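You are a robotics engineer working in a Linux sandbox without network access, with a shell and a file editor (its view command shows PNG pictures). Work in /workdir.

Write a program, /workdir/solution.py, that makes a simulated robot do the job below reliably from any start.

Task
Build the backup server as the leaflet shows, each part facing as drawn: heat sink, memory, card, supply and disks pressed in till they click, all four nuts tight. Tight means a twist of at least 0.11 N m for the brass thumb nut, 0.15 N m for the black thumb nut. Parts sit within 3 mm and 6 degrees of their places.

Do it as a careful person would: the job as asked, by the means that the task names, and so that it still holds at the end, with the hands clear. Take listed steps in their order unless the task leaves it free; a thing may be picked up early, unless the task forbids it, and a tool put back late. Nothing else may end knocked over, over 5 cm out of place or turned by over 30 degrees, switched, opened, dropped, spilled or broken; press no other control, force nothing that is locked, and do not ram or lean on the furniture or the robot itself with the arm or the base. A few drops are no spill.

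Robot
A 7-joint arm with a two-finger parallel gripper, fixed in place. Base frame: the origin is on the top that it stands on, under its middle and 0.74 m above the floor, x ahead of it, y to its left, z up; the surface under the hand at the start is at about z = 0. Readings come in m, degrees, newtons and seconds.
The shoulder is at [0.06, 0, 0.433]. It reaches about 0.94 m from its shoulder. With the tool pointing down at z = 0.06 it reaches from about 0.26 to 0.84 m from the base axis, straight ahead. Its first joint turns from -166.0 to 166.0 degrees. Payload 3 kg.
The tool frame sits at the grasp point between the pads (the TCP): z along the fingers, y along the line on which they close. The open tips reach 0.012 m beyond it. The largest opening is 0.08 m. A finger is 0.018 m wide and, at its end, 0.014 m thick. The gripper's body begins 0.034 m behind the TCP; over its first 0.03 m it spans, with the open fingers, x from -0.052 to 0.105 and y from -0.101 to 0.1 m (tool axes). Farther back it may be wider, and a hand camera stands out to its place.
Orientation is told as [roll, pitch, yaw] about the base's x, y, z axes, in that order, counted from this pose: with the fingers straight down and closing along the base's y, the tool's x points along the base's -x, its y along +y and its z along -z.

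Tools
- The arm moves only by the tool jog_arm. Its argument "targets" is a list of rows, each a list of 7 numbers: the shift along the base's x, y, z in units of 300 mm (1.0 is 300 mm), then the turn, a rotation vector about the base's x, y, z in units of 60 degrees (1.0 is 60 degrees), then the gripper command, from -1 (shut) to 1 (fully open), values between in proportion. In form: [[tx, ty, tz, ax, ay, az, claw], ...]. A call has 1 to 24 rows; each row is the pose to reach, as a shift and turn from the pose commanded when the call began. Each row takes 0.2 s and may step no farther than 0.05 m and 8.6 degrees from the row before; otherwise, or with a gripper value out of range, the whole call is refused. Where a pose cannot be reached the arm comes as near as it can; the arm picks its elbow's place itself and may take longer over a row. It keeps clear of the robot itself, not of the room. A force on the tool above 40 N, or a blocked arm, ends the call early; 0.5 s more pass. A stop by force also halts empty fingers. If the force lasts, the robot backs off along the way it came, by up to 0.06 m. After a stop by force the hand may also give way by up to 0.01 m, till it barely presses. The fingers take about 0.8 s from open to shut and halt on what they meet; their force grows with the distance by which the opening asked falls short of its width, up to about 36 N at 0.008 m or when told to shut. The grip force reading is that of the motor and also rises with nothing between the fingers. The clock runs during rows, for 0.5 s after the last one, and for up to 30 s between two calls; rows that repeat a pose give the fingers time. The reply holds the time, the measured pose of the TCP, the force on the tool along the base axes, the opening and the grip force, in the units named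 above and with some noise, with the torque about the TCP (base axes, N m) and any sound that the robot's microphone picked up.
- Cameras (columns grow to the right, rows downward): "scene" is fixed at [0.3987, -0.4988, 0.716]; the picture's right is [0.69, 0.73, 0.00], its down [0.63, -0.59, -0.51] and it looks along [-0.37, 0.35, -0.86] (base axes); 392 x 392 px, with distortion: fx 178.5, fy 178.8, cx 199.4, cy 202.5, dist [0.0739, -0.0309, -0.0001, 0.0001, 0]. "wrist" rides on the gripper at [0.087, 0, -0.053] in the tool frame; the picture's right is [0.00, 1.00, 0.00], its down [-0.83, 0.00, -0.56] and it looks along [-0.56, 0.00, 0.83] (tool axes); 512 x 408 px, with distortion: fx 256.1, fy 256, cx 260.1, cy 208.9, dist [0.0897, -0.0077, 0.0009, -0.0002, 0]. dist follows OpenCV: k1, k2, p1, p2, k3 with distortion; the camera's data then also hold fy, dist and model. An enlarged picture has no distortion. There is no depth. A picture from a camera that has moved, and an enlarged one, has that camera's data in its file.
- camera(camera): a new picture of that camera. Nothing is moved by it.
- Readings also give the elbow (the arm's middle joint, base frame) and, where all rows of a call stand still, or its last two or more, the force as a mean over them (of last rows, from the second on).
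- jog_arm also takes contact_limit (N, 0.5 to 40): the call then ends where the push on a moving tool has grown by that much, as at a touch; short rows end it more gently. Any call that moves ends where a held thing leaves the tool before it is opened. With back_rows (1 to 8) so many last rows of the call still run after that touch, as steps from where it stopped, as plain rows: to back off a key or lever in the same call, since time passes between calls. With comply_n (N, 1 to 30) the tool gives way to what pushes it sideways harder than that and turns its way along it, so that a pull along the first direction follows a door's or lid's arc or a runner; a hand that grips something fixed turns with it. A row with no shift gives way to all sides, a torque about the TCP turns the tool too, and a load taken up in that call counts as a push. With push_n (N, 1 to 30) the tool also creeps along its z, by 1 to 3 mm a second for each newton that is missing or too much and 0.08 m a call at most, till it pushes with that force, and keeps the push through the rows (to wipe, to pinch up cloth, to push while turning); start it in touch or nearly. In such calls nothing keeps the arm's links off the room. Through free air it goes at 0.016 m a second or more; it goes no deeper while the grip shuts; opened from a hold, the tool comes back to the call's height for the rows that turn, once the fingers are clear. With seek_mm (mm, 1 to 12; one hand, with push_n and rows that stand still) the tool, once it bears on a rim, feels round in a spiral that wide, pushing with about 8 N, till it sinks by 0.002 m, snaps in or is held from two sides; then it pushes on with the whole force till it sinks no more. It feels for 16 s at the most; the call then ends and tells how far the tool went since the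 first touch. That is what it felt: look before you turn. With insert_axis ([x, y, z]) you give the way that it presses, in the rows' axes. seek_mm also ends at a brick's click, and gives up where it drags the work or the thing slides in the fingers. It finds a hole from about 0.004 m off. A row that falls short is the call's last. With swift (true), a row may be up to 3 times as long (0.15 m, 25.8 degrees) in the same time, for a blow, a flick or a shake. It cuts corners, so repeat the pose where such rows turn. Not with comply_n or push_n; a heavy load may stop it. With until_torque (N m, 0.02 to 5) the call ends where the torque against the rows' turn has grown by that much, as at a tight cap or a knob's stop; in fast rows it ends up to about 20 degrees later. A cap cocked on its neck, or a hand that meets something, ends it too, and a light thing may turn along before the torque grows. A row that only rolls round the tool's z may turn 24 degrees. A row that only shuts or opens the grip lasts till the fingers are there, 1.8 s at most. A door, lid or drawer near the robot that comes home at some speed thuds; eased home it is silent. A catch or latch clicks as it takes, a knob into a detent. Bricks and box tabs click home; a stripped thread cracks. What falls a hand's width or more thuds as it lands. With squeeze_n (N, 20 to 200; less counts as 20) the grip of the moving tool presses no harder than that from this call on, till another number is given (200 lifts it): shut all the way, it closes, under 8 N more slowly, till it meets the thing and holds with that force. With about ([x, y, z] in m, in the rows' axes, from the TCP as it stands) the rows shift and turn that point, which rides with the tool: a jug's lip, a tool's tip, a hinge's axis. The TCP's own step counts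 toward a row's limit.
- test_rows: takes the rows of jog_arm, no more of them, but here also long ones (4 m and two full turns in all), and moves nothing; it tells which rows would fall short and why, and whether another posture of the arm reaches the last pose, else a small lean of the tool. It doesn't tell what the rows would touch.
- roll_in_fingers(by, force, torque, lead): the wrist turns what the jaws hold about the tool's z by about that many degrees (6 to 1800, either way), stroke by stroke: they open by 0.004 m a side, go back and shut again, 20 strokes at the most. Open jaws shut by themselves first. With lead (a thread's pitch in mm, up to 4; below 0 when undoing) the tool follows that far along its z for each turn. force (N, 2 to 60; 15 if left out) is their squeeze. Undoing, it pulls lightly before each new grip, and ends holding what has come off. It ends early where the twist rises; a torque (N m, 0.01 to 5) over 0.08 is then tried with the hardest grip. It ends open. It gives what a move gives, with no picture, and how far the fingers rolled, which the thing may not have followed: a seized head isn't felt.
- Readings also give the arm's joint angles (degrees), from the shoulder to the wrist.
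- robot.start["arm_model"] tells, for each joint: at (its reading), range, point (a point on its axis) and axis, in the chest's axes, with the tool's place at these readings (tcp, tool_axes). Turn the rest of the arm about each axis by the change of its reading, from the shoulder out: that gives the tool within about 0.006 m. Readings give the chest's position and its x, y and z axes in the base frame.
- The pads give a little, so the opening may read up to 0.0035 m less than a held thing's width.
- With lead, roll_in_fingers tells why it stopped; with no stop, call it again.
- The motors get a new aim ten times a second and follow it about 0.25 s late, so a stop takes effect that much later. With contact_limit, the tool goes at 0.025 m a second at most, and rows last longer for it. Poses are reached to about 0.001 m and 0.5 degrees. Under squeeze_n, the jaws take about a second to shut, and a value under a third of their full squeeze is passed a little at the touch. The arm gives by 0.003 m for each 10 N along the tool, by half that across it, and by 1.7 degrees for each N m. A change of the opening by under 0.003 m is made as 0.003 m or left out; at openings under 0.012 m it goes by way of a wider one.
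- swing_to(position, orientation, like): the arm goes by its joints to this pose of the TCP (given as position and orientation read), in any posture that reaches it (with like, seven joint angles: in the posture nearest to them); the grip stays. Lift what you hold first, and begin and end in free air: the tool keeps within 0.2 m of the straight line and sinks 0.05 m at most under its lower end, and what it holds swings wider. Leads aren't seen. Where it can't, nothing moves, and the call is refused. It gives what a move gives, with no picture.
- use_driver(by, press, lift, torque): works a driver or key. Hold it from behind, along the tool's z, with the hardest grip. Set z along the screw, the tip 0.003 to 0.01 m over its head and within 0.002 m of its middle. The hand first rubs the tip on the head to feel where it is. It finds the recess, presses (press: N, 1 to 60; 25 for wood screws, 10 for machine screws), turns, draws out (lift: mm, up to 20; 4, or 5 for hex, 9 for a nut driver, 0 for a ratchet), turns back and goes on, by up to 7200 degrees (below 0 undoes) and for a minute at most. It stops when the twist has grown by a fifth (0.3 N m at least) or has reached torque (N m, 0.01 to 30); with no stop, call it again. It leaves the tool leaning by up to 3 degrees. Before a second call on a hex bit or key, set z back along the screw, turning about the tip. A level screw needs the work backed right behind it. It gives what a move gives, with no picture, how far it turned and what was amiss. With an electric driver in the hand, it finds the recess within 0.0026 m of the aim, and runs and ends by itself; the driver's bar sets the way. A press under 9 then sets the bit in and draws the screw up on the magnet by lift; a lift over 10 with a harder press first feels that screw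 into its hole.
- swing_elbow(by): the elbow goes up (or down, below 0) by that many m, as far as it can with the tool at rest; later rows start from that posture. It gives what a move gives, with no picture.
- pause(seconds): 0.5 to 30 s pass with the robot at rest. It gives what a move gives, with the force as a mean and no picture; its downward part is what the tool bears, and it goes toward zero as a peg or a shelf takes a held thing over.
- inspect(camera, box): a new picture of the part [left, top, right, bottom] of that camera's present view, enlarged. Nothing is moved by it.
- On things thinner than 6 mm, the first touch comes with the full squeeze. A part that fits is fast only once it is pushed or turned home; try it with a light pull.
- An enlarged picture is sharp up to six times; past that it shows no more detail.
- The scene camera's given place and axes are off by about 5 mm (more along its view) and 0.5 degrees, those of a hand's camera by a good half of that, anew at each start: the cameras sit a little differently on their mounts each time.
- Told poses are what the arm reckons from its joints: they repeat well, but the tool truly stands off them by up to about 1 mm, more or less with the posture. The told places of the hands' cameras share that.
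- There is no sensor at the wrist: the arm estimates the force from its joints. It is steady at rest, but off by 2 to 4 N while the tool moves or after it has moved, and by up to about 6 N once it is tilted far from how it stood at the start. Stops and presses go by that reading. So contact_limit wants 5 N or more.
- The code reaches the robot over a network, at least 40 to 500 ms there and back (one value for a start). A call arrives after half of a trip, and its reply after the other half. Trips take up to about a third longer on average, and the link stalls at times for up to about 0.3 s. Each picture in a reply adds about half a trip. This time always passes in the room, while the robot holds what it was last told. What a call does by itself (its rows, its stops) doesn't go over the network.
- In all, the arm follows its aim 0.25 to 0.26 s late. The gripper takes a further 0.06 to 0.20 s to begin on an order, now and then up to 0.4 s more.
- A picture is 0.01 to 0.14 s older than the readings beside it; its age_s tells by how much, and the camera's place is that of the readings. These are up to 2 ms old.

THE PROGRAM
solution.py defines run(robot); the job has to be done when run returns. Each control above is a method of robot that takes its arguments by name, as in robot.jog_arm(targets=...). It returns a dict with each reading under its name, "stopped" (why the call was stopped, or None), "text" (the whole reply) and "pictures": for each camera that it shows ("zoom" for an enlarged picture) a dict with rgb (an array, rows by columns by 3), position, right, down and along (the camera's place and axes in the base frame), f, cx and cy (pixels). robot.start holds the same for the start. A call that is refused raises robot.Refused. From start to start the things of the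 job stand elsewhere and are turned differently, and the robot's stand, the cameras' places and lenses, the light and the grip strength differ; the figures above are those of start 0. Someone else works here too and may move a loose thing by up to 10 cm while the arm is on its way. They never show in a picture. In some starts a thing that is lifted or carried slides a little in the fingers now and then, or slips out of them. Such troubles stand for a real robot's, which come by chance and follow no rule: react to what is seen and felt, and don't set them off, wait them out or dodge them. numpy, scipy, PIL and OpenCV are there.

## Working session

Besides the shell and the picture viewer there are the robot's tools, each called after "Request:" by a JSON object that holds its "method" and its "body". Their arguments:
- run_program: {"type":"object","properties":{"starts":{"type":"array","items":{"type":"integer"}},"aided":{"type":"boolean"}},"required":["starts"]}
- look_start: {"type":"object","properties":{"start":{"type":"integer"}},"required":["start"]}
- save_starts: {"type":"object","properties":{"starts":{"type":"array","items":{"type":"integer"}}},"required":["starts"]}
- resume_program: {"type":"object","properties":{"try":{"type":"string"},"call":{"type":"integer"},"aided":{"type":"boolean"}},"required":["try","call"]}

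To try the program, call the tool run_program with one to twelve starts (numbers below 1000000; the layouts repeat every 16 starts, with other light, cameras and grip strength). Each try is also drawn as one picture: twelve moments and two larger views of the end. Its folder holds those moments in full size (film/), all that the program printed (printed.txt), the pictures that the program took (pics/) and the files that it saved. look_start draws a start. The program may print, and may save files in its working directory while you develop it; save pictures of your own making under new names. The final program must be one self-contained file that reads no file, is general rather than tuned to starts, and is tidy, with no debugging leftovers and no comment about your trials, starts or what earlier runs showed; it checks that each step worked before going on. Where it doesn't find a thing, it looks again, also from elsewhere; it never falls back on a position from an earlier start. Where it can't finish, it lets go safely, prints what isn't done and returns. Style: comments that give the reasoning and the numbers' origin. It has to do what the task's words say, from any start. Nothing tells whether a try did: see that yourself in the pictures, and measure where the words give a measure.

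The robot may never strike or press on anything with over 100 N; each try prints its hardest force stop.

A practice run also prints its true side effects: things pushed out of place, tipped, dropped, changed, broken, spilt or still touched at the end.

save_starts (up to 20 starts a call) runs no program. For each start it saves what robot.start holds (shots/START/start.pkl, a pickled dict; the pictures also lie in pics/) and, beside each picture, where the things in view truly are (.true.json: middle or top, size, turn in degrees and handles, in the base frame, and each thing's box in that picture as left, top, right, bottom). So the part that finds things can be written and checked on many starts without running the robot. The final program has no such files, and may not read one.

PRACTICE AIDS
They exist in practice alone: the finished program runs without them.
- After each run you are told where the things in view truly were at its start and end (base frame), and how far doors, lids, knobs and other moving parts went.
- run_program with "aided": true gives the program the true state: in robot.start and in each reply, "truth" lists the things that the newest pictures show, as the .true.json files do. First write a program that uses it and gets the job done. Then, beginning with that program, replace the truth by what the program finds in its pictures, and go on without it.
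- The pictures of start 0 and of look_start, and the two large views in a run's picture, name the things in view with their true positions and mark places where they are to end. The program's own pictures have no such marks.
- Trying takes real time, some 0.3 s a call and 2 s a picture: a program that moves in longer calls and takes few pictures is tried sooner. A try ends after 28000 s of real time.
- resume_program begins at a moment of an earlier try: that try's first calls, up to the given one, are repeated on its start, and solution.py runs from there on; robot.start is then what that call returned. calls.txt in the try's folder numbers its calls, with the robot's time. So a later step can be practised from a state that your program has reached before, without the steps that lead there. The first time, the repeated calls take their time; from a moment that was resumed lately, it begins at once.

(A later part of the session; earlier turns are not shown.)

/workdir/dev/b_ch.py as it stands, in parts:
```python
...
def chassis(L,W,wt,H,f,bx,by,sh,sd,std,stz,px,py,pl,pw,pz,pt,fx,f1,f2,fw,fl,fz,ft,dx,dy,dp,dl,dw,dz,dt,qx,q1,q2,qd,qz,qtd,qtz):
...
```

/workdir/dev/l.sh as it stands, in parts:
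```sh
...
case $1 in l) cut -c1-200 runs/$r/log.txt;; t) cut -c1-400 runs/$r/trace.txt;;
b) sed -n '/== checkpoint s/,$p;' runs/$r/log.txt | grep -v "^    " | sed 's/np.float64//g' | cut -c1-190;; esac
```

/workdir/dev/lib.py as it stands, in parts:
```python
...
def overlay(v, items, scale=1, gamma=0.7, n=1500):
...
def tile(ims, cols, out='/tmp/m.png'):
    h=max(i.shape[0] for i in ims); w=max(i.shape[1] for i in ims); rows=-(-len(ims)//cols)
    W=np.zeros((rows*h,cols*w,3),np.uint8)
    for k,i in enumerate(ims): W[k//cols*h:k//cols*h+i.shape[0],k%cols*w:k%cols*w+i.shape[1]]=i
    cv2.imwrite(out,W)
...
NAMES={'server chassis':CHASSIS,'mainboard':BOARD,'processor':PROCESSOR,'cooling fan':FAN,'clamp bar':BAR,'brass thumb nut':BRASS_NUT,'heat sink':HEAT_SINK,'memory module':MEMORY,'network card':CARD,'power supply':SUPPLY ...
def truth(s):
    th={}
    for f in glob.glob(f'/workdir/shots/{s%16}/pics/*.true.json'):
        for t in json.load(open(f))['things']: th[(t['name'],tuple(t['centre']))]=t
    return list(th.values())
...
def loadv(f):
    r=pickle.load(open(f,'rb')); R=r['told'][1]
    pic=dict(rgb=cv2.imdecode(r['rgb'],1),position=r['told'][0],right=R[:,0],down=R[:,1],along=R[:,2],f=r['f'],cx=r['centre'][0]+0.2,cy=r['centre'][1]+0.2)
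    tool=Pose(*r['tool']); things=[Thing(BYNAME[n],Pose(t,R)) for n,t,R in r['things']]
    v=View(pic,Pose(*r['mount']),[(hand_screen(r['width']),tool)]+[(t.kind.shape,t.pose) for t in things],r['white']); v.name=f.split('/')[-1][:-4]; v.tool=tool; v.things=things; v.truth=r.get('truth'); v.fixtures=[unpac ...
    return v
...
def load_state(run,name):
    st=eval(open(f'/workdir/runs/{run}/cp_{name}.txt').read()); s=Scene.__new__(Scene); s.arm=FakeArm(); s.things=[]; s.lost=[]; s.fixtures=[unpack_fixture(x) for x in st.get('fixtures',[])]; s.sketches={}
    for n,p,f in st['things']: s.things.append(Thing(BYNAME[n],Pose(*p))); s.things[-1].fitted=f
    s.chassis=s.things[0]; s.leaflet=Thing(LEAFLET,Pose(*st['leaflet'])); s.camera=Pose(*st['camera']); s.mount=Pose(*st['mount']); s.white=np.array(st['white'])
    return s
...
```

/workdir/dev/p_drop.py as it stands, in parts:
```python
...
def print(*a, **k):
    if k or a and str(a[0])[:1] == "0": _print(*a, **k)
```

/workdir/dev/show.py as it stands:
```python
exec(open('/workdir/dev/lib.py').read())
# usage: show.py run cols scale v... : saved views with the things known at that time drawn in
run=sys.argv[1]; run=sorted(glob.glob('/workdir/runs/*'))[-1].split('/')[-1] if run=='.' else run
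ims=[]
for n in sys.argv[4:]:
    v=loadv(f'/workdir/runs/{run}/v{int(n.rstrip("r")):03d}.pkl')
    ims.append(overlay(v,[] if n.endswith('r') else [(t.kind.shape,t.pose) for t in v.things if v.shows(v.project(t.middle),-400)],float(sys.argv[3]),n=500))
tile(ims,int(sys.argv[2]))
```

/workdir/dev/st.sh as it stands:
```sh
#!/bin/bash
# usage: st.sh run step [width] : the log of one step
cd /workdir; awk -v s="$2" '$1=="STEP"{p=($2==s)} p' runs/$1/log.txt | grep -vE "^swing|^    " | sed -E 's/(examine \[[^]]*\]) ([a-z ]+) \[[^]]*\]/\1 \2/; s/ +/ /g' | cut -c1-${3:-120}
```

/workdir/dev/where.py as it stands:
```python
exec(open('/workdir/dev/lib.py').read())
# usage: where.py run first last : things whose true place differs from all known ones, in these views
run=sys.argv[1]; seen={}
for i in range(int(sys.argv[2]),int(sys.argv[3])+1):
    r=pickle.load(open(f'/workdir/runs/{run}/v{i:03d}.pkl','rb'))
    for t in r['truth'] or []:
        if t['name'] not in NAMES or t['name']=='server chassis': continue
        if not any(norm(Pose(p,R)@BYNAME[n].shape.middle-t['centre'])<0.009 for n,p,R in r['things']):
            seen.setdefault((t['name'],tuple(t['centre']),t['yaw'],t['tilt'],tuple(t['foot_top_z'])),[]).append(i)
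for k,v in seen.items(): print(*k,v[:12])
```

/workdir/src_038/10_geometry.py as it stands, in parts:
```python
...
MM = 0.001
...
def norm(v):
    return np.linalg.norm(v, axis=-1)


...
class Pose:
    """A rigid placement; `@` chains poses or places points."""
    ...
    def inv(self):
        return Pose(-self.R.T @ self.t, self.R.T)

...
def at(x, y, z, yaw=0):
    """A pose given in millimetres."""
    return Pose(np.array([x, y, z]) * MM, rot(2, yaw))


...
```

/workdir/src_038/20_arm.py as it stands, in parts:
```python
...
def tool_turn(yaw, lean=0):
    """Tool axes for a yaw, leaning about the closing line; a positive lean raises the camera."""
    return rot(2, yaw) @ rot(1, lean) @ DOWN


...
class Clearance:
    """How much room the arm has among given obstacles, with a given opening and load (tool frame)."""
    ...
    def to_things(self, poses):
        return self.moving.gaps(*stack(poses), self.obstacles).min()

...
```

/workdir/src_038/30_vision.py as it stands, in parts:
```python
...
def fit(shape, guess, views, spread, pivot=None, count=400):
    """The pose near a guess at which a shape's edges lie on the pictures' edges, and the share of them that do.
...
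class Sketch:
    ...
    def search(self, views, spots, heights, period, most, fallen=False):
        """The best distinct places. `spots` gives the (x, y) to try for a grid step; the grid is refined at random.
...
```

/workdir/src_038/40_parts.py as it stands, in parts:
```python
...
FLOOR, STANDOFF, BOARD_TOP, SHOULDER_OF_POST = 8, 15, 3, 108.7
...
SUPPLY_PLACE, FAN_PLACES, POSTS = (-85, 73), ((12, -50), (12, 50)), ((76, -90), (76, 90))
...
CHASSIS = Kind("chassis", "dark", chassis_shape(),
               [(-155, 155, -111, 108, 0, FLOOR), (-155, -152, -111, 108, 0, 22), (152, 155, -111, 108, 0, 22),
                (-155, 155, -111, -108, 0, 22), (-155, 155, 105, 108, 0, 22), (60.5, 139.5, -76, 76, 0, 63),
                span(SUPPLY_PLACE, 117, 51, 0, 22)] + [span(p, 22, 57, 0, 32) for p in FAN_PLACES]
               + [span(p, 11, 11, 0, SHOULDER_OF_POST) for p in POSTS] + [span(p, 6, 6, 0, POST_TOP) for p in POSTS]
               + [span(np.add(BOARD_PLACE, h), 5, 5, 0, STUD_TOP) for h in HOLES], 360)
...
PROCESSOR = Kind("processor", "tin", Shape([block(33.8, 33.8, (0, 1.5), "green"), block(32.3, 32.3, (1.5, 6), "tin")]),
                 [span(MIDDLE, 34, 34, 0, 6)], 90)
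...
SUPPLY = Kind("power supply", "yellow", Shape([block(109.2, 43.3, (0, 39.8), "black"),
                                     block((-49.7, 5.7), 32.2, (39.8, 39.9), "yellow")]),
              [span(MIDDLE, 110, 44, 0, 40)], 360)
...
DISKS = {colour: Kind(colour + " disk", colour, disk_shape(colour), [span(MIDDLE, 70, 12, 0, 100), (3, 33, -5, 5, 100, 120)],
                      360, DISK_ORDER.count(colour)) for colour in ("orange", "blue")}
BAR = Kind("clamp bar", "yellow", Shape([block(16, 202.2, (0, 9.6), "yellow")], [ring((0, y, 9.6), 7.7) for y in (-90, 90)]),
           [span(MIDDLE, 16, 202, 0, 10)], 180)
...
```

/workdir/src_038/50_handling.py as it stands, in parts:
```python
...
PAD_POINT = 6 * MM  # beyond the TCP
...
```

View /tmp/m.png

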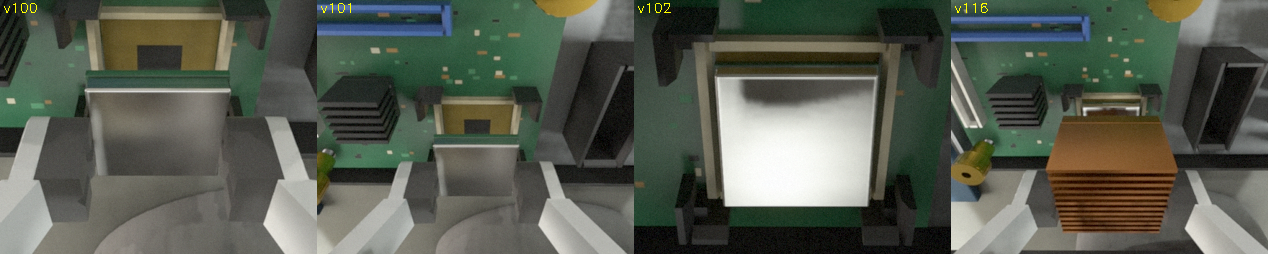

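```bash
cd /workdir && export OPENBLAS_NUM_THREADS=1; grep -h -B3 -A4 "^choose processor" runs/03[68]_*/log.txt >/dev/null; for r in runs/03[68]_start*; do awk '/^choose processor/{p=1} /^== checkpoint/{p=0} p' $r/log.txt | grep -E "gripped|load|lowered|seated" | tail -4 | sed -E 's/ +/ /g; s/\] \[[^]]*\]/]/' | tr '\n' ' ' | sed "s|^|$r |"; echo; done | grep load; cat > /tmp/a.py <<'E'
exec(open('/workdir/dev/lib.py').read())
ims=[]
for run,n in (('038_start14',100),('038_start15',104)):
    v=loadv(f'/workdir/runs/{run}/v{n:03d}.pkl'); th=[t for t in v.things if t.kind is PROCESSOR][0]
    v.screens=[(s,p) for s,p in v.screens if p is not th.pose]
    pose,sh=fit(PROCESSOR.shape,th.pose,[v],(0.7,0.7,0.5,0.7,0.8,1.1)); p2,sh2=fit(PROCESSOR.shape,th.pose,[v],(0.1,0.7,0.1,0.7,0.3,1.1))
    print(sh,(th.pose.inv@pose).t/MM,sh2,(th.pose.inv@p2).t/MM)
    for p in (th.pose,pose): ims.append(overlay(v,[(PROCESSOR.shape,p)],2,n=200)[160:620,150:850])
tile(ims,2)
E
python3 /tmp/a.py
```

```text
runs/036_start0  gripped 32.80 [ 0.26 0.17 -0.4 ]  load v071 0.72 [-0.42 -0.47 -0.17]  lowered [-0.11 0.47 1.34]  seated v073 0.86 [-0.49 0.07 -1.1 ] 
runs/036_start1  gripped 32.30 [-0.16 0.14 0.62]  load v084 0.74 [-0.51 0.54 -0.13]  lowered [ 0.04 -0.02 1.37]  seated v086 0.77 [-0.54 -0.48 -0.57] 
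runs/036_start13  gripped 31.70 [-0.17 0.07 -0.22]  load v139 0.79 [ 1.2 -0.14 0.74]  lowered [0.71 0.15 1.86]  seated v141 0.82 [-0.23 0.14 0.33] 
runs/036_start8  gripped 31.70 [ 0.38 0.2 -0.13]  load v100 0.70 [ 0.83 -0.92 0.38]  lowered [-0.21 0.36 1.75]  seated v102 0.71 [-0.64 0.57 -0.68] 
runs/036_start9  gripped 31.90 [ 0.26 -0.17 -0.16]  load v079 0.62 [0.31 0.07 0.49]  lowered [-0.28 -0.55 0.73]  seated v081 0.73 [1.34 0.09 0.42] 
runs/038_start14  gripped 31.80 [-0.1 0.29 -0.33]  load v100 0.62 [ 1.76 0.79 -0.85]  lowered [ 0.19 -0.07 3.86]  seated v102 0.55 [-2.03 -0.27 0.44] 
runs/038_start15  gripped 31.80 [-0.4 0.21 0.24]  load v104 0.69 [1.02 0.17 0.62]  lowered [-0.72 0.26 3.23]  seated v106 0.64 [-1.7 -0.17 0.39] 
0.6199694014053079 [ 1.822  0.298 -0.801] 0.2290305110346587 [-0.05   0.027  0.074]
0.6846816976222234 [-0.122 -0.033 -0.328] 0.6894823703749889 [ 0.078 -0.058 -0.17 ]
```

View /tmp/m.png

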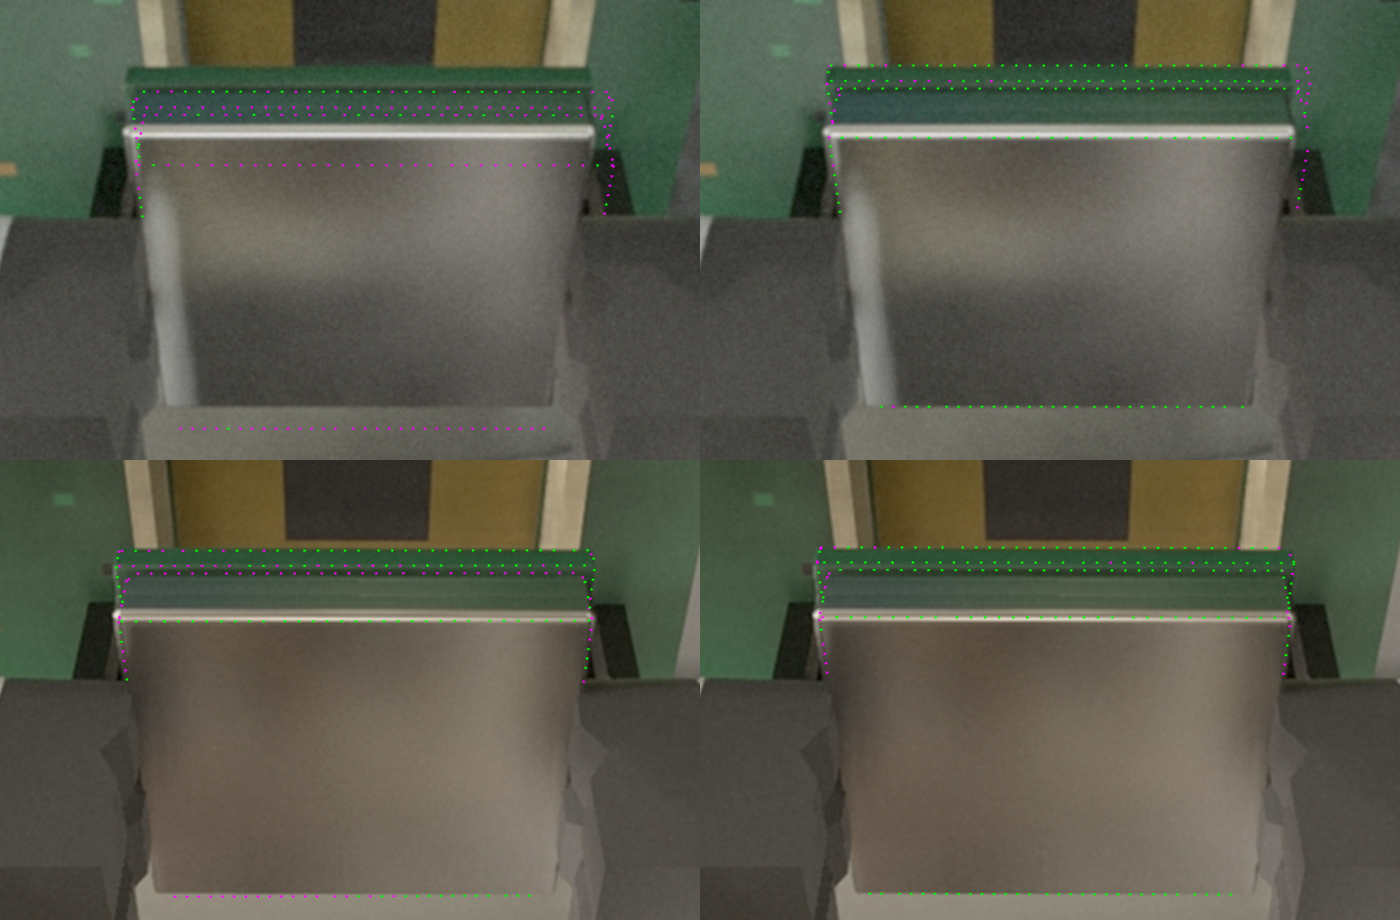

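```bash
cd /workdir && export OPENBLAS_NUM_THREADS=1
dev/st.sh 038_start12 17 100 | grep -vE "^ *slid" | head -24; echo; dev/st.sh 038_start11 8 110 | grep -E "choose|examine|TROUB|lowered" | head -24;  echo; dev/st.sh 038_start14 8 110 | head -12
```

```text
STEP 17 clamp bar False 24
choose clamp bar 4.15 cost 0.45 width 16.00 lean 0 yaw -3 142
 examine ['v324'] clamp bar [ 353.53 -363.9 8.02] 90 0.00
pick clamp bar off plan [-0.91 3.76 0.07] [ 0. -0. -0.07]
 gripped 14.80 [-0.63 0.4 -0.22]
 load v325 0.81 [ 0.58 0.05 -0.06] [ 0.27 -0.03 -0.04]
 base v326 0.72 0.72 [-0.36 -0.29 -0.18] [0.01 0.05 0.01]
 lowered [-0.39 -0.03 14.89] [0.4 1.2 0.8]
 felt [ 1.36 -4.26 7.28] [1.34 0.56 7.6 ] oints allow a turn about the tool's z of: [280.0, -110.0] 
 load v327 0.38 [ 0.14 -0.09 0.81] [-0.51 0.04 -0.75]
 base v328 0.74 0.74 [-0.26 0.03 -0.06] [-0.02 -0.01 -0.04]
 lowered [-0.93 0.56 8.23] [0.8 0.1 2.5]
 felt [ 3.02 -3.52 7.62] [0.59 0.03 7.29] nts allow a turn about the tool's z of: [280.0, -150.0] th
 load v329 0.41 [-0.51 -0.1 0.6 ] [-0.21 -0.21 -1.17]
 base v330 0.73 0.73 [ 0.1 -0.21 0.11] [0.09 0.01 0.05]
 lowered [-0.69 0.02 21.43] [ 0.2 0.1 -0.3]
 felt [-3.57 1.12 9.73] [-0.24 0.89 5.03] 012, -0.0121] chest position: [0.0001, 0.0001, 0.433] ches
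TROUBLE 1251 the clamp bar does not go in
 load v331 0.54 [ 0.18 -0.15 1.58] [ 1.43 -0.01 -0.71]
 base v332 0.70 0.70 [0.23 0.15 0.21] [-0.03 0.01 0.03]
TROUBLE 1261 the clamp bar has slid in the fingers
 load v333 0.92 [0.46 0.28 0.36] [ 0.02 -0.12 -0.12]
 lowered [0.29 0.63 0.09] [-0.4 1.2 -1.5]
choose clamp bar 4.04 cost 0.45 width 16.00 lean 0 yaw 178 168

choose power supply 6.00 cost 0.00 width 43.30 lean 0 yaw 90 4
 examine ['v059'] power supply [ 186.4 -298.89 8.32] -90 0.00
TROUBLE 157 forced drop
 examine ['v068', 'v069'] power supply [ 186.72 -298.01 7.8 ] -90 0.00
choose power supply 5.91 cost 0.00 width 43.30 lean 0 yaw 90 4
 examine ['v068', 'v069', 'v070'] power supply [ 186.67 -298.05 7.98] -90 0.00
 lowered [ 0.13 -0.09 0.38] [-0.5 -0.6 -1.8]
choose power supply 5.60 cost 0.00 width 43.30 lean 0 yaw 151 4
 examine ['v072'] power supply [380.81 319. 8.18] -89 0.00
 lowered [-0.11 -0.88 0.46] [ 0.3 0.4 -1.2]
choose power supply 5.60 cost 0.00 width 43.30 lean 0 yaw -150 4
 examine ['v074'] power supply [381.32 318.56 8.28] -30 0.00
 lowered [-0.23 0.55 0.76] [-0.1 -1.2 -2.2]
choose power supply 5.60 cost 0.00 width 43.30 lean 0 yaw -90 4
 examine ['v076'] power supply [380.34 319.66 8.22] 30 0.00
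 lowered [ 0.31 -0.37 0.53] [-0.8 -1.5 -0.4]
choose power supply 5.60 cost 0.00 width 43.30 lean 0 yaw -30 4
 examine ['v078'] power supply [381.25 319.18 8.32] 90 0.00
 lowered [-0.22 -0.03 0.48] [ 0.5 0. -1.4]
TROUBLE 332 no grip suits the power supply
choose power supply 5.60 cost 0.00 width 43.30 lean 0 yaw 30 4
 examine ['v080'] power supply [380.96 319.39 8.14] 151 0.00
 lowered [0.01 0.29 0.44] [-1.1 -0.7 1.4]
choose power supply 5.60 cost 0.00 width 43.30 lean 0 yaw 90 4

STEP 8 power supply True 30
choose power supply 5.89 cost 0.00 width 43.30 lean 0 yaw 91 4
 examine ['v269'] power supply [ 136.53 -247.36 8.13] -90 0.00
pick power supply off plan [ 0.81 -0.09 0.08] [ 0.03 -0. -0.35]
 gripped 44.10 [0.27 0.08 0.77]
DROP 1412 [349. 77.6 238. ]
TROUBLE 1413 forced drop
 hunch v270 power supply 0.66 [378. 83. 41.] -124 180
 closer v278 2 0.60 [378. 83. 42.] 56 179 True
 examine ['v278', 'v279'] power supply [378.01 83.27 61.58] -124 179.20
TROUBLE 1447 no grip suits the power supply
TROUBLE 1447 no grip suits the power supply
```

```bash
cd /workdir && export OPENBLAS_NUM_THREADS=1; dev/st.sh 038_start15 5 110 | tail -22 | head -12; dev/st.sh 038_start15 6 110 | head -24; echo; dev/st.sh 038_start5 19 110 | grep -vE "hunch|closer" | tail -22 | head -20; dev/st.sh 038_start11 19 110 | grep -vE "closer" | head -12
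```

```text
choose memory module 5.98 cost 0.00 width 68.00 lean 0 yaw 177 4
 examine ['v113'] memory module [359.89 294.76 8.09] 90 0.00
pick memory module off plan [0.25 0.28 0.07] [-0. 0.05 -0.05]
 gripped 67.20 [ 0.41 -0.16 0.21]
DROP 477 [347.3 241.3 110.5]
TROUBLE 478 forced drop
 hunch v114 memory module 0.71 [371. 254. 16.] -114 114
 closer v122 2 0.72 [370. 254. 15.] -115 112 True
 examine ['v122', 'v123'] memory module [357.26 258.48 20.8 ] -115 112.10
TROUBLE 504 no grip suits the memory module
TROUBLE 504 no grip suits the memory module
choose memory module 5.90 cost 0.00 width 68.00 lean 0 yaw 177 4
STEP 6 memory module True 20
choose memory module -1.00 cost 4.44 width 45.03 lean 29 yaw -172 453
 examine ['v122', 'v123', 'v128'] memory module [357.29 258.54 20.89] -115 112.30
pick memory module off plan [ 0.1 0.18 -0.06] [-0.55 0.34 0.05]
 gripped 0.00 [ 1.43 -0.9 1.35]
TROUBLE 559 the fingers did not close on the memory module
choose memory module -1.10 cost 4.44 width 45.03 lean -29 yaw 8 692
 examine ['v122', 'v123', 'v129'] memory module [357.23 258.43 20.44] -115 112.00
pick memory module off plan [-0.13 -0.2 -0.31] [ 0.3 -0.35 -0.08]
TROUBLE 572 the fingers met something beside the memory module
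choose memory module -2.05 cost 5.11 width 45.03 lean 18 yaw 23 658
 examine ['v122', 'v123', 'v130'] memory module [357.26 258.49 20.83] -115 112.10
pick memory module off plan [0.04 0.06 0.34] [0.13 0.03 0.01]
 gripped 0.00 [ 0.08 -0.16 0.86]
TROUBLE 589 the fingers did not close on the memory module
choose memory module -1.78 cost 4.44 width 45.03 lean -29 yaw 8 644
 examine ['v122', 'v123', 'v131'] memory module [357.25 258.48 20.79] -115 112.10
 examine ['v131'] memory module [355.46 259.03 22.19] -131 117.30
pick memory module off plan [-0.58 -5.02 -0.63] [ 0.67 5.51 -15.02]
choose memory module -0.13 cost 3.67 width 45.03 lean 26 yaw 83 457
 examine ['v122', 'v123', 'v132'] memory module [355.72 258.24 23.09] -130 117.60
 examine ['v132'] memory module [355.56 258.55 22.54] -130 116.40
pick memory module off plan [ 0.1 -0.38 0.7 ] [-1.17 -0.25 0.1 ]
TROUBLE 611 the fingers met something beside the memory module

choose black thumb nut 3.46 cost 1.80 width 18.10 lean 0 yaw 0 3096
 examine ['v299', 'v300', 'v303'] black thumb nut [ 324.34 -342.69 18.95] 91 85.40
 examine ['v303'] black thumb nut [ 324.75 -341.91 18.91] 89 90.00
pick black thumb nut off plan [0. 0. 0.] [0. 0. 0.]
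TROUBLE 1252 the fingers met something beside the black thumb nut
choose black thumb nut -3.30 cost 6.27 width 38.11 lean -21 yaw -73 7840
 examine ['v299', 'v300', 'v304'] black thumb nut [ 324.47 -342.7 19.14] 101 85.70
 examine ['v304'] black thumb nut [ 326.58 -338.91 10.99] 81 90.00
 examine ['v299', 'v300', 'v305'] black thumb nut [ 324.47 -342.7 19.11] 88 85.70
 examine ['v305'] black thumb nut [ 325.06 -343.18 19. ] 97 90.00
 examine ['v299', 'v300', 'v306'] black thumb nut [ 324.45 -342.71 19.11] 89 85.70
 examine ['v306'] black thumb nut [ 324.83 -343.41 10.99] 90 90.00
TROUBLE 1275 the black thumb nut is no longer where it was
 examine ['v315', 'v316'] black thumb nut [ 339.45 -394.17 15.14] -75 75.70
 examine ['v317', 'v318'] black thumb nut [ 340.07 -350.13 18.76] -100 90.00
 examine ['v343', 'v344'] black thumb nut [ 337.62 -353.48 14.67] -4 68.40
 examine ['v401', 'v402'] black thumb nut [ 377.15 -143.29 87.13] -19 106.70
TROUBLE 1643 no grip suits the black thumb nut
TROUBLE 1643 no grip suits the black thumb nut
TROUBLE 1643 no grip suits the black thumb nut
STEP 19 black thumb nut True 9
choose black thumb nut 3.18 cost 1.80 width 24.00 lean 0 yaw -105 4148
 examine ['v355'] black thumb nut [ 85.36 -391.23 18.38] 180 180.00
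pick black thumb nut off plan [0.99 0.57 0.31] [-0.02 0.01 0. ]
 gripped 21.30 [ 0.54 0.13 -0.38]
 rough v356 [0.83, 0.83, 0.83] [-0.73 -0.25 0.42] [-0.07 0.47 -0.01]
DROP 1708 [ 85.7 -390.9 86.5]
TROUBLE 1709 forced drop
 hunch v357 black thumb nut 0.71 [ 86. -392. 9.] 180 180
 examine ['v365', 'v366'] black thumb nut [ 86.37 -392.26 18.02] -179 180.00
 hunch v357 black thumb nut 0.56 [ 262. -339. 19.] -121 56
 hunch v357 black thumb nut 0.53 [ 223. -330. 23.] 9 45
```

```bash
cd /workdir && export OPENBLAS_NUM_THREADS=1; grep -h "^mount" runs/03[68]_*/log.txt | sed -E 's/.*chassis/chassis/; s/ +/ /g; s/np.float64//g' | cut -c1-150; ls -d runs/03[68]_* | tr '\n' ' '; grep -A6 "hunch v357 black thumb nut 0.71" runs/038_start11/log.txt | cut -c1-160; python3 dev/show.py 038_start12 4 0.62 326r 328r 330r 332r
```

```text
chassis [314.6 -47.18 0. ] -89.76 leaflet [-18.26 160.95 0.23] -0.07 [(0.73), (0.73), (0.53), (0.32), (0.3), (0.29), (0.28), (0.25)]
chassis [321.55 -34.41 0. ] -87.19 leaflet [-21.82 143.44 0.37] -2.38 [(0.71), (0.7), (0.29), (0.28), (0.27), (0.26), (0.23), (0.22)]
chassis [272.95 -1.14 0. ] -87.29 leaflet [ -4.47 142.35 0.19] -2.71 [(0.67), (0.67), (0.29), (0.25), (0.24), (0.23), (0.22), (0.21)]
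chassis [320.3 1.22 0. ] -92.63 leaflet [-20.94 143.97 0.1 ] 2.80 [(0.67), (0.66), (0.35), (0.25), (0.23), (0.22), (0.2), (0.18)]
chassis [277.29 9.48 -0. ] -90.00 leaflet [-49.15 134.9 0.16] -0.57 [(0.64), (0.51), (0.24), (0.23), (0.22), (0.22), (0.21), (0.2)]
chassis [276.79 12.71 0.01] -90.77 leaflet [-23.58 146.14 0.25] 2.38 [(0.68), (0.67), (0.5), (0.26), (0.25), (0.24), (0.23), (0.22)]
chassis [ 350.28 -107.61 0. ] -134.94 leaflet [ 12.02 141.33 0.19] -0.26 [(0.7), (0.56), (0.4), (0.28), (0.26), (0.23), (0.21), (0.17)]
chassis [264.77 -53.39 -0. ] -88.26 leaflet [ -9.07 150.18 0.41] -1.47 [(0.66), (0.65), (0.5), (0.24), (0.23), (0.23), (0.22), (0.19)]
chassis [320.72 15.86 0. ] -85.22 leaflet [ 55.23 146.21 0.2 ] -4.52 [(0.75), (0.56), (0.48), (0.32), (0.28), (0.27), (0.24), (0.23)]
chassis [337.33 -55.76 0. ] -91.31 leaflet [-25.19 130.98 0.09] 0.41 [(0.65), (0.48), (0.27), (0.25), (0.24), (0.23), (0.21), (0.2)]
chassis [324.53 54.04 0. ] -92.47 leaflet [-12.28 139.54 0.16] 2.22 [(0.77), (0.6), (0.31), (0.29), (0.27), (0.26), (0.25), (0.24)]
chassis [273.82 22.49 -0. ] -89.34 leaflet [ 13.5 139.57 0.01] -0.68 [(0.59), (0.46), (0.21), (0.19), (0.19), (0.18), (0.17), (0.16)]
chassis [315.31 63.42 0. ] -92.42 leaflet [ -2.39 148.85 0.25] 2.22 [(0.67), (0.66), (0.48), (0.26), (0.23), (0.22), (0.21), (0.21)]
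chassis [297.82 -45.9 0. ] -89.78 leaflet [ -5.23 165.47 -0.07] -0.30 [(0.67), (0.66), (0.46), (0.27), (0.23), (0.22), (0.21), (0.18)]
chassis [322.43 -43.01 -0. ] -93.70 leaflet [ 8.83 154.15 0.49] 3.39 [(0.64), (0.64), (0.52), (0.27), (0.23), (0.22), (0.21), (0.2)]
chassis [314.18 56.16 0.01] -93.14 leaflet [ -2.03 155.66 -0.06] 1.65 [(0.59), (0.59), (0.45), (0.24), (0.21), (0.2), (0.19), (0.17)]
runs/036_start0 runs/036_start1 runs/036_start13 runs/036_start2 runs/036_start4 runs/036_start7 runs/036_start8 runs/036_start9 runs/038_start10 runs/038_start11 runs/038_start12 runs/038_start14 runs/038_start15 runs/038_start3 runs/038_start5 runs/038_start6  hunch v357 black thumb nut 0.71 [  86. -392.    9.] 180 180
  closer v365 2 0.63 [  86. -392.    9.] -179 180 True
  examine ['v365', 'v366'] black thumb nut [0.46, 0.47, 0.46, 0.25, 0.45, 0.24] [  86.37 -392.26   18.02] -179 180.00
  closer v365 2 0.53 [  86. -392.   10.] -180 179 True
  closer v365 2 0.49 [  87. -392.    8.] 154 64 True
 hunch v357 black thumb nut 0.56 [ 262. -339.   19.] -121 56
  closer v367 2 0.45 [ 260. -330.   14.] 82 78 True
```

View /tmp/m.png

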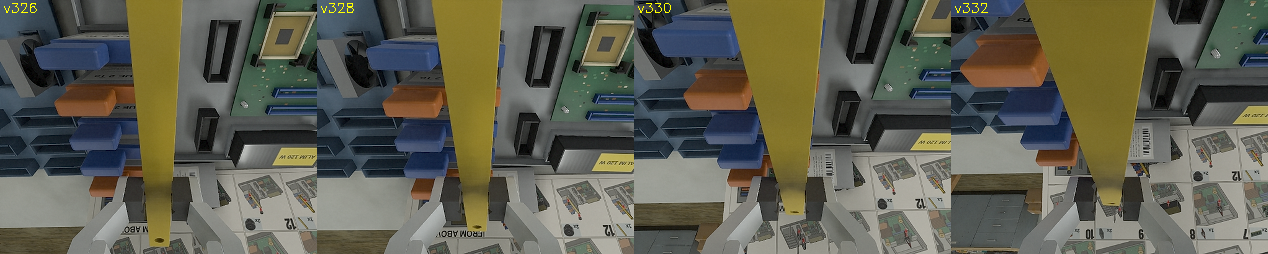

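```bash
cd /workdir && for r in runs/03[68]_start*; do awk '/^choose clamp/{p=1} /^== checkpoint/{p=0} p' $r/log.txt | awk '/load/{l=$0} /base/{b=$0} /settle/{s=$0} /lowered/{if(b!="")print "'${r#runs/}'",l,s,$0; b=""}' | sed -E 's/ +/ /g; s/\[ /[/g; s/load v[0-9]+//' | head -1; done; grep -E "^12(2[5-9]|3[0-3]) " runs/038_start12/trace.txt | sed -E 's/\[ +/[/g; s/ +/ /g; s/\| .*//' | cut -c1-220
```

```text
036_start0  0.87 [0.05 -0.18 0.11] [-0.16 0.06 -0.11] settle [-0.01 0.03 -0.2 ] [0.07 -0.06 0.03] lowered [0.33 0.47 0.4 ] [1.1 0.2 2.1]
036_start1  0.88 [0.51 0.17 -0.35] [0.26 -0.04 -0.16] settle [-0.04 0.3 0.26] [-0.16 0.08 0.18] lowered [-0.39 -0.5 0.04] [1.1 -0.4 1.1]
036_start13  0.89 [0.21 0.01 0.32] [0.07 0.01 0.12] settle [-0.17 -0.27 0.2 ] [0.07 -0.3 0.15] lowered [-0.13 0.07 0.8 ] [-0.4 1.8 -1. ]
036_start8  0.83 [-0.61 0.08 -0.11] [-0.18 -0.16 -0.28] settle [-0.4 0.16 0.03] [-0.02 0.21 0.25] lowered [0.4 0.13 0.57] [1.1 1.5 2.4]
038_start10  0.91 [0.5 0.2 -0.77] [0.01 -0.06 0.03] settle [-0.06 -0.2 0.78] [-0.07 -0.16 -0.09] lowered [-0.2 0.07 -0.08] [0.9 1.2 1.9]
038_start11  0.88 [-0.7 0.23 -1.65] [0.3 -0.04 0.05] settle [-0.03 0.28 -0.18] [-0.11 0.05 0.07] lowered [0.53 -0.08 0.48] [0.7 -0.2 2.7]
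038_start12  0.81 [0.58 0.05 -0.06] [0.27 -0.03 -0.04] settle [-0.01 -0.08 -0.29] [0.09 -0.12 -0.08] lowered [-0.39 -0.03 14.89] [0.4 1.2 0.8]
038_start3  0.88 [-1.06 -0.86 0.62] [0.3 -0.04 0.08] settle [0.1 -0.23 -0.44] [-0.01 0.03 0.06] lowered [-0.23 0.33 0.14] [-3.1 -2.6 4.5]
038_start5  0.81 [0.05 -0.02 1.84] [0.22 0.34 0.14] settle [0.34 0.07 0.53] [-0.07 0.05 -0.24] lowered [0.33 -0.27 0.78] [2. 1.2 0.9]
1225 jog_arm 2 {} t 1784.8 [321.4 -21.8 180.4] [0.0, -0.2, -2.3] F [-0.2, 0.3, -0.2] T [0.09, -0.08, -0.02] w 0.0148 31.4 q [-40 15 44 152 148 -20 -145] 
1226 jog_arm 5 {'contact_limit': 7} t 1786.4 [321.4 -21.8 159.8] [0.1, -0.2, -2.4] F [-0.2, -0.7, -1.1] T [0.21, 0.03, 0.05] w 0.0148 30.8 q [-32 18 37 152 142 -17 -137] 
1227 v325
1228 v326
1229 jog_arm 3 {} t 1788.2 [321. -22.6 152.3] [0.1, -0.2, -2.3] F [0.6, 0.2, -0.2] T [0.11, 0.14, 0.09] w 0.0148 31.7 q [-29 18 34 152 140 -16 -134] 
1230 jog_arm 16 {'contact_limit': 7} t 1790.4 [320.6 -22.7 140.6] [0.1, -0.2, -2.4] F [0.4, 1.2, 0.8] T [0.1, -0.04, -0.02] w 0.0148 30.6 q [-23 20 29 153 136 -14 -130] 
1231 jog_arm 4 {'push_n': 9, 'seek_mm': 4, 'insert_axis': [0, 0, -1]} t 1807.8 [322.7 -26.9 133. ] [-0.1, 1.0, -1.0] F [5.4, 0.7, 10.0] T [0.12, -0.05, 0.02] w 0.0148 30.8 q [-24 22 30 152 132 -15 -127] 
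1232 jog_arm 7 {} t 1809.8 [320.4 -26.9 158.4] [0.0, 1.1, -1.1] F [1.4, -0.2, -1.3] T [0.05, 0.01, -0.09] w 0.0148 30.8 q [-36 20 41 152 138 -19 -135] 
1233 v327
```

```bash
cd /workdir && export OPENBLAS_NUM_THREADS=1; python3 dev/where.py 038_start12 60 340 | grep disk | awk '{print}' | tail -12 | cut -c1-120; grep -n "DROP" runs/038_start12/log.txt
```

```text
hard disk (0.314, -0.118, 0.188) -114.0 22 (0.13, 0.246) [95, 96, 97, 98]
hard disk (0.273, -0.187, 0.176) -44.0 9 (0.116, 0.236) [99, 100, 101, 102]
hard disk (0.365, -0.185, 0.152) -119.0 22 (0.094, 0.21) [103]
hard disk (0.331, -0.208, 0.149) -50.0 9 (0.088, 0.209) [104]
hard disk (0.394, -0.209, 0.188) -120.0 22 (0.13, 0.246) [105, 106, 107, 108]
hard disk (0.345, -0.272, 0.176) -51.0 9 (0.116, 0.237) [109, 110, 111, 112]
hard disk (0.354, -0.262, 0.065) -79.0 41 (0.008, 0.122) [113]
hard disk (0.36, -0.278, 0.036) -85.0 90 (0.03, 0.042) [114, 115, 116, 117, 118, 119, 120, 121, 122, 123, 124, 125]
hard disk (0.359, -0.276, 0.036) -88.0 90 (0.03, 0.042) [149]
hard disk (0.363, -0.275, 0.036) -90.0 90 (0.03, 0.042) [150, 151, 152, 153, 154, 155, 156, 157, 158, 159, 160, 161]
hard disk (0.476, 0.005, 0.032) -180.0 90 (0.0, 0.063) [156, 157, 158, 159, 160, 161, 162, 163, 164, 165, 166, 167]
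hard disk (0.357, -0.276, 0.036) -89.0 90 (0.03, 0.042) [195, 196, 197, 198, 199, 200, 201, 202, 203, 204]
80:DROP 160 [ 344.8 -278.9  126.6]
124:DROP 311 [ 345.2 -173.1  122. ]
231:DROP 659 [404.1 102.4 224.2]
262:DROP 817 [ 415.3 -293.1  135.6]
```

```bash
cd /workdir && export OPENBLAS_NUM_THREADS=1; cat > /tmp/a.py <<'E'
exec(open('/workdir/dev/lib.py').read())
import re
for run in sorted(glob.glob('/workdir/runs/038_*')):
    L=open(run+'/log.txt').read(); m=re.search(r'choose clamp.*?load (v\d+).*?base (v\d+)',L,re.S)
    if not m: continue
    out=[]
    v=loadv(f'{run}/{m[2]}.pkl')
    for k,n in ((BAR,'clamp bar'),(CHASSIS,'server chassis')):
        th=[t for t in v.things if t.kind is k][0]; tr=[t for t in v.truth if t['name']==n]
        if tr: out.append((v.things[0].pose.R.T@(np.array(tr[0]['centre'])-th.middle)/MM).round(1))
    print(run[-8:],m[2],*out)
ims=[]
for n in (324,325):
    v=loadv(f'/workdir/runs/038_start12/v{n}.pkl'); th=[t for t in loadv(f'/workdir/runs/038_start12/v{n+(n==325)}.pkl').things if t.kind is BAR][0]
    ims.append(overlay(v,[(BAR.shape,th.pose)]*(n==325),1.3,n=300))
tile(ims,2)
E
python3 /tmp/a.py
```

```text
_start10 v152 [0.8 1.6 0.4] [1.1 0.9 0.4]
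_start11 v335 [-1.   0.2 -1. ] [-1.   1.2 -0.3]
_start12 v326 [  0.6 -29.    0.2] [ 0.9 -1.  -0.2]
8_start3 v296 [-1.   1.  -0.1] [-0.5  0.2 -0.5]
8_start5 v281 [ 0.3 -0.2 -0.8] [-0.5 -0.3  0. ]
```

View /tmp/m.png

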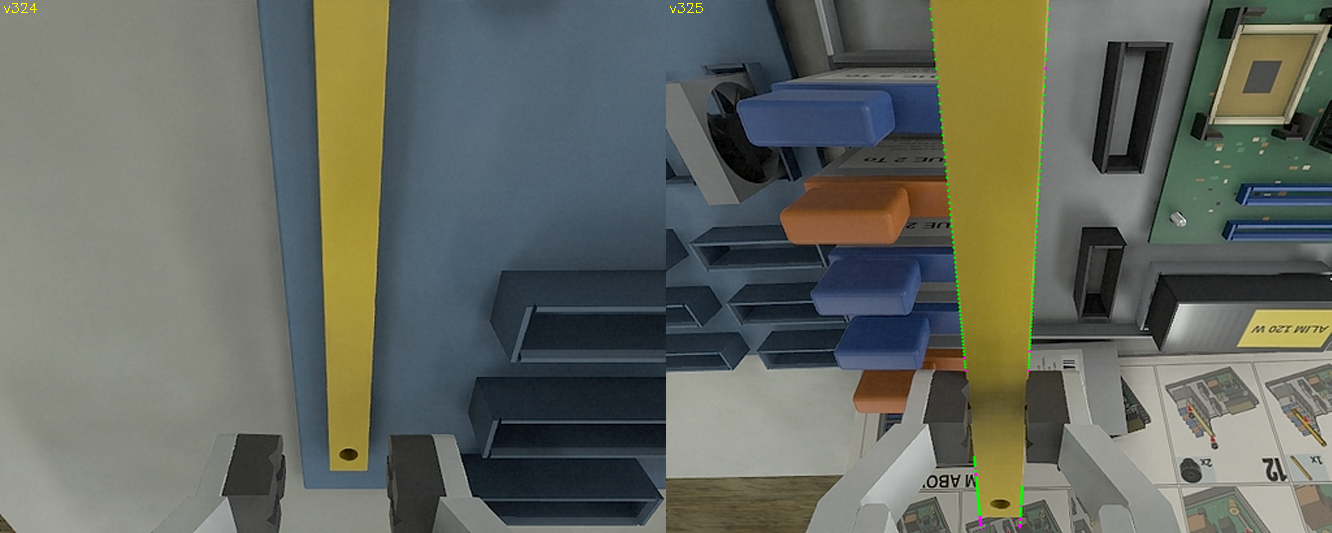

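```bash
cd /workdir && export OPENBLAS_NUM_THREADS=1; grep -m3 "clamp bar" runs/038_start12/log.txt | cut -c1-170; cat > /tmp/a.py <<'E'
exec(open('/workdir/dev/lib.py').read())
for run in sorted(glob.glob('/workdir/runs/03[68]_*')):
    run=run.split('/')[-1]; s=load_state(run,'s'); tr=truth(int(run.split('start')[1])); out=[]
    for t in s.things[1:]:
        c=[norm(np.array(x['centre'])-t.middle) for x in tr if NAMES.get(x['name']) in (t.kind,DISKS['blue'] if 'disk' in t.kind.name else None)]
        if c and 0.0035<min(c)<0.045: out.append((t.kind.name,round(min(c)*1000)))
    print(run,len(s.things),out)
s=load_state('038_start11','0'); s.things=[t for t in s.things if t.kind is not SUPPLY]
seat=s.chassis.pose@at(*SUPPLY_PLACE,FLOOR)
for lean in (0,20,-20):
  for back in (0,4.5,7):
    tool=seat@Pose(np.array([0,0,27])*MM,tool_turn(0,lean))@Pose(-(PAD_POINT+back*MM)*Z)
    print(lean,back,[round(Clearance(o,0.049).to_things([tool])*1000,1) for o in (s.leaflet.hull,s.chassis.hull)],end='; ')
E
python3 /tmp/a.py
```

```text
  examine ['v027'] clamp bar [0.75, 0.75, 0.72, 0.73, 0.72, 0.73] [ 354.44 -367.66    7.95] 90 0.00
  v027 clamp bar 0.73 [ 354. -368.   13.] 90 0 True
STEP 17 clamp bar False 24
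036_start0 21 []
036_start1 21 []
036_start13 20 []
036_start2 21 []
036_start4 21 []
036_start7 21 []
036_start8 21 [('memory module', 8)]
036_start9 21 []
038_start10 21 []
038_start11 21 []
038_start12 21 [('clamp bar', 29), ('memory module', 8)]
038_start14 21 []
038_start15 21 [('memory module', 9)]
038_start3 21 []
038_start5 21 []
038_start6 21 []
0 0 [np.float64(-2.5), np.float64(7.0)]; 0 4.5 [np.float64(-0.3), np.float64(11.5)]; 0 7 [np.float64(1.0), np.float64(14.0)]; 20 0 [np.float64(-6.6), np.float64(4.3)]; 20 4.5 [np.float64(-4.5), np.float64(8.5)]; 20 7 [np.float64(-3.3), np.float64(10.9)]; -20 0 [np.float64(-7.5), np.float64(4.3)]; -20 4.5 [np.float64(-5.4), np.float64(8.5)]; -20 7 [np.float64(-4.2), np.float64(10.9)]; 
```

```bash
cd /workdir && export OPENBLAS_NUM_THREADS=1
cat > /tmp/a.py <<'E'
exec(open('/workdir/dev/lib.py').read())
L=lambda r,n: loadv(f'/workdir/runs/038_start{r}/v{n:03d}.pkl')
tile([overlay(L(r,n),[],0.62) for r,n in ((15,122),(15,123),(14,278),(14,279),(11,365),(3,83),(3,60),(14,159))],4)
E
python3 /tmp/a.py; cat src/10_geometry.py | sed -n '60,149p'
```

```text
class Pose:
    """A rigid placement; `@` chains poses or places points."""

    def __init__(self, t=(0, 0, 0), R=np.eye(3)):
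        self.t, self.R = np.array(t, float), np.array(R, float)

    def __matmul__(self, other):
        if isinstance(other, Pose):
            return Pose(self.t + self.R @ other.t, self.R @ other.R)
        return np.asarray(other) @ self.R.T + self.t

    @property
    def inv(self):
        return Pose(-self.R.T @ self.t, self.R.T)

    @property
    def yaw(self):
        return math.degrees(math.atan2(self.R[1, 0], self.R[0, 0]))

    @property
    def tilt(self):
        return math.degrees(math.acos(np.clip(self.R[2, 2], -1, 1)))

    def squared(self):
        """The same pose rid of rounding errors, which otherwise grow with each correction."""
        return Pose(self.t, Rotation.from_matrix(self.R).as_matrix())

    def shifted(self, by):
        return Pose(self.t + by, self.R)

    def towards(self, other, share):
        return Pose(self.t + share * (other.t - self.t), turn_by(share * turn_between(self.R, other.R)) @ self.R)


def at(x, y, z, yaw=0):
    """A pose given in millimetres."""
    return Pose(np.array([x, y, z]) * MM, rot(2, yaw))


class Boxes:
    """Oriented boxes: centres, axes (as columns) and half sizes."""

    def __init__(self, centres, axes, halves):
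        self.centres, self.axes, self.halves = centres, axes, halves

    @staticmethod
    def of(spans):
        """From rows of (x0, x1, y0, y1, z0, z1) in millimetres."""
        spans = np.array(spans, float).reshape(-1, 3, 2) * MM
        return Boxes(spans.mean(2), np.tile(np.eye(3), (len(spans), 1, 1)), abs(spans[..., 1] - spans[..., 0]) / 2)

    @staticmethod
    def join(sets):
        sets = list(sets) + [Boxes.of([])]
        return Boxes(*(np.concatenate([getattr(s, name) for s in sets]) for name in ("centres", "axes", "halves")))

    def placed(self, pose):
        return Boxes(pose @ self.centres, pose.R @ self.axes, self.halves)

    def lattice(self, spacing):
        """Points throughout the boxes."""
        return np.concatenate([
            centre + np.array(list(itertools.product(*(np.linspace(-h, h, 2 + int(2 * h / spacing)) for h in half)))) @ axes.T
            for centre, axes, half in zip(self.centres, self.axes, self.halves)])

    def distances(self, points):
        local = np.einsum("kji,nkj->nki", self.axes, points[:, None] - self.centres)
        return norm(np.maximum(abs(local) - self.halves, 0)).min(1)

    def gaps(self, origins, turns, others, far=0.04):
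        """For each placement of these boxes, a lower bound (at most `far`) on their distance to the others."""
        centres = origins[:, None] + np.einsum("nij,mj->nmi", turns, self.centres)
        local = np.einsum("kji,nmkj->nmki", others.axes, centres[:, :, None] - others.centres, optimize=True)
        rough = norm(np.maximum(abs(local) - others.halves, 0)) - norm(self.halves)[:, None]
        n, m, k = np.nonzero(rough < far)
        # Separating-axis test in the frame of the other box: six face normals and nine edge pairs.
        mine = others.axes[k].transpose(0, 2, 1) @ turns[n] @ self.axes[m]
        edges = mine.transpose(0, 2, 1)
        crossed = np.cross(np.eye(3)[None, :, None], edges[:, None]).reshape(-1, 9, 3)
        crossed = np.where(norm(crossed)[..., None] > 1e-3, unit(crossed), X)
        normals = np.concatenate([np.broadcast_to(np.eye(3), edges.shape), edges, crossed], 1)
        apart = (abs(normals @ local[n, m, k][..., None]) - abs(normals) @ others.halves[k][..., None]
                 - abs(normals @ mine) @ self.halves[m][..., None])
        result = np.full(len(origins), far)
        np.minimum.at(result, n, apart[..., 0].max(1))
        return result
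```

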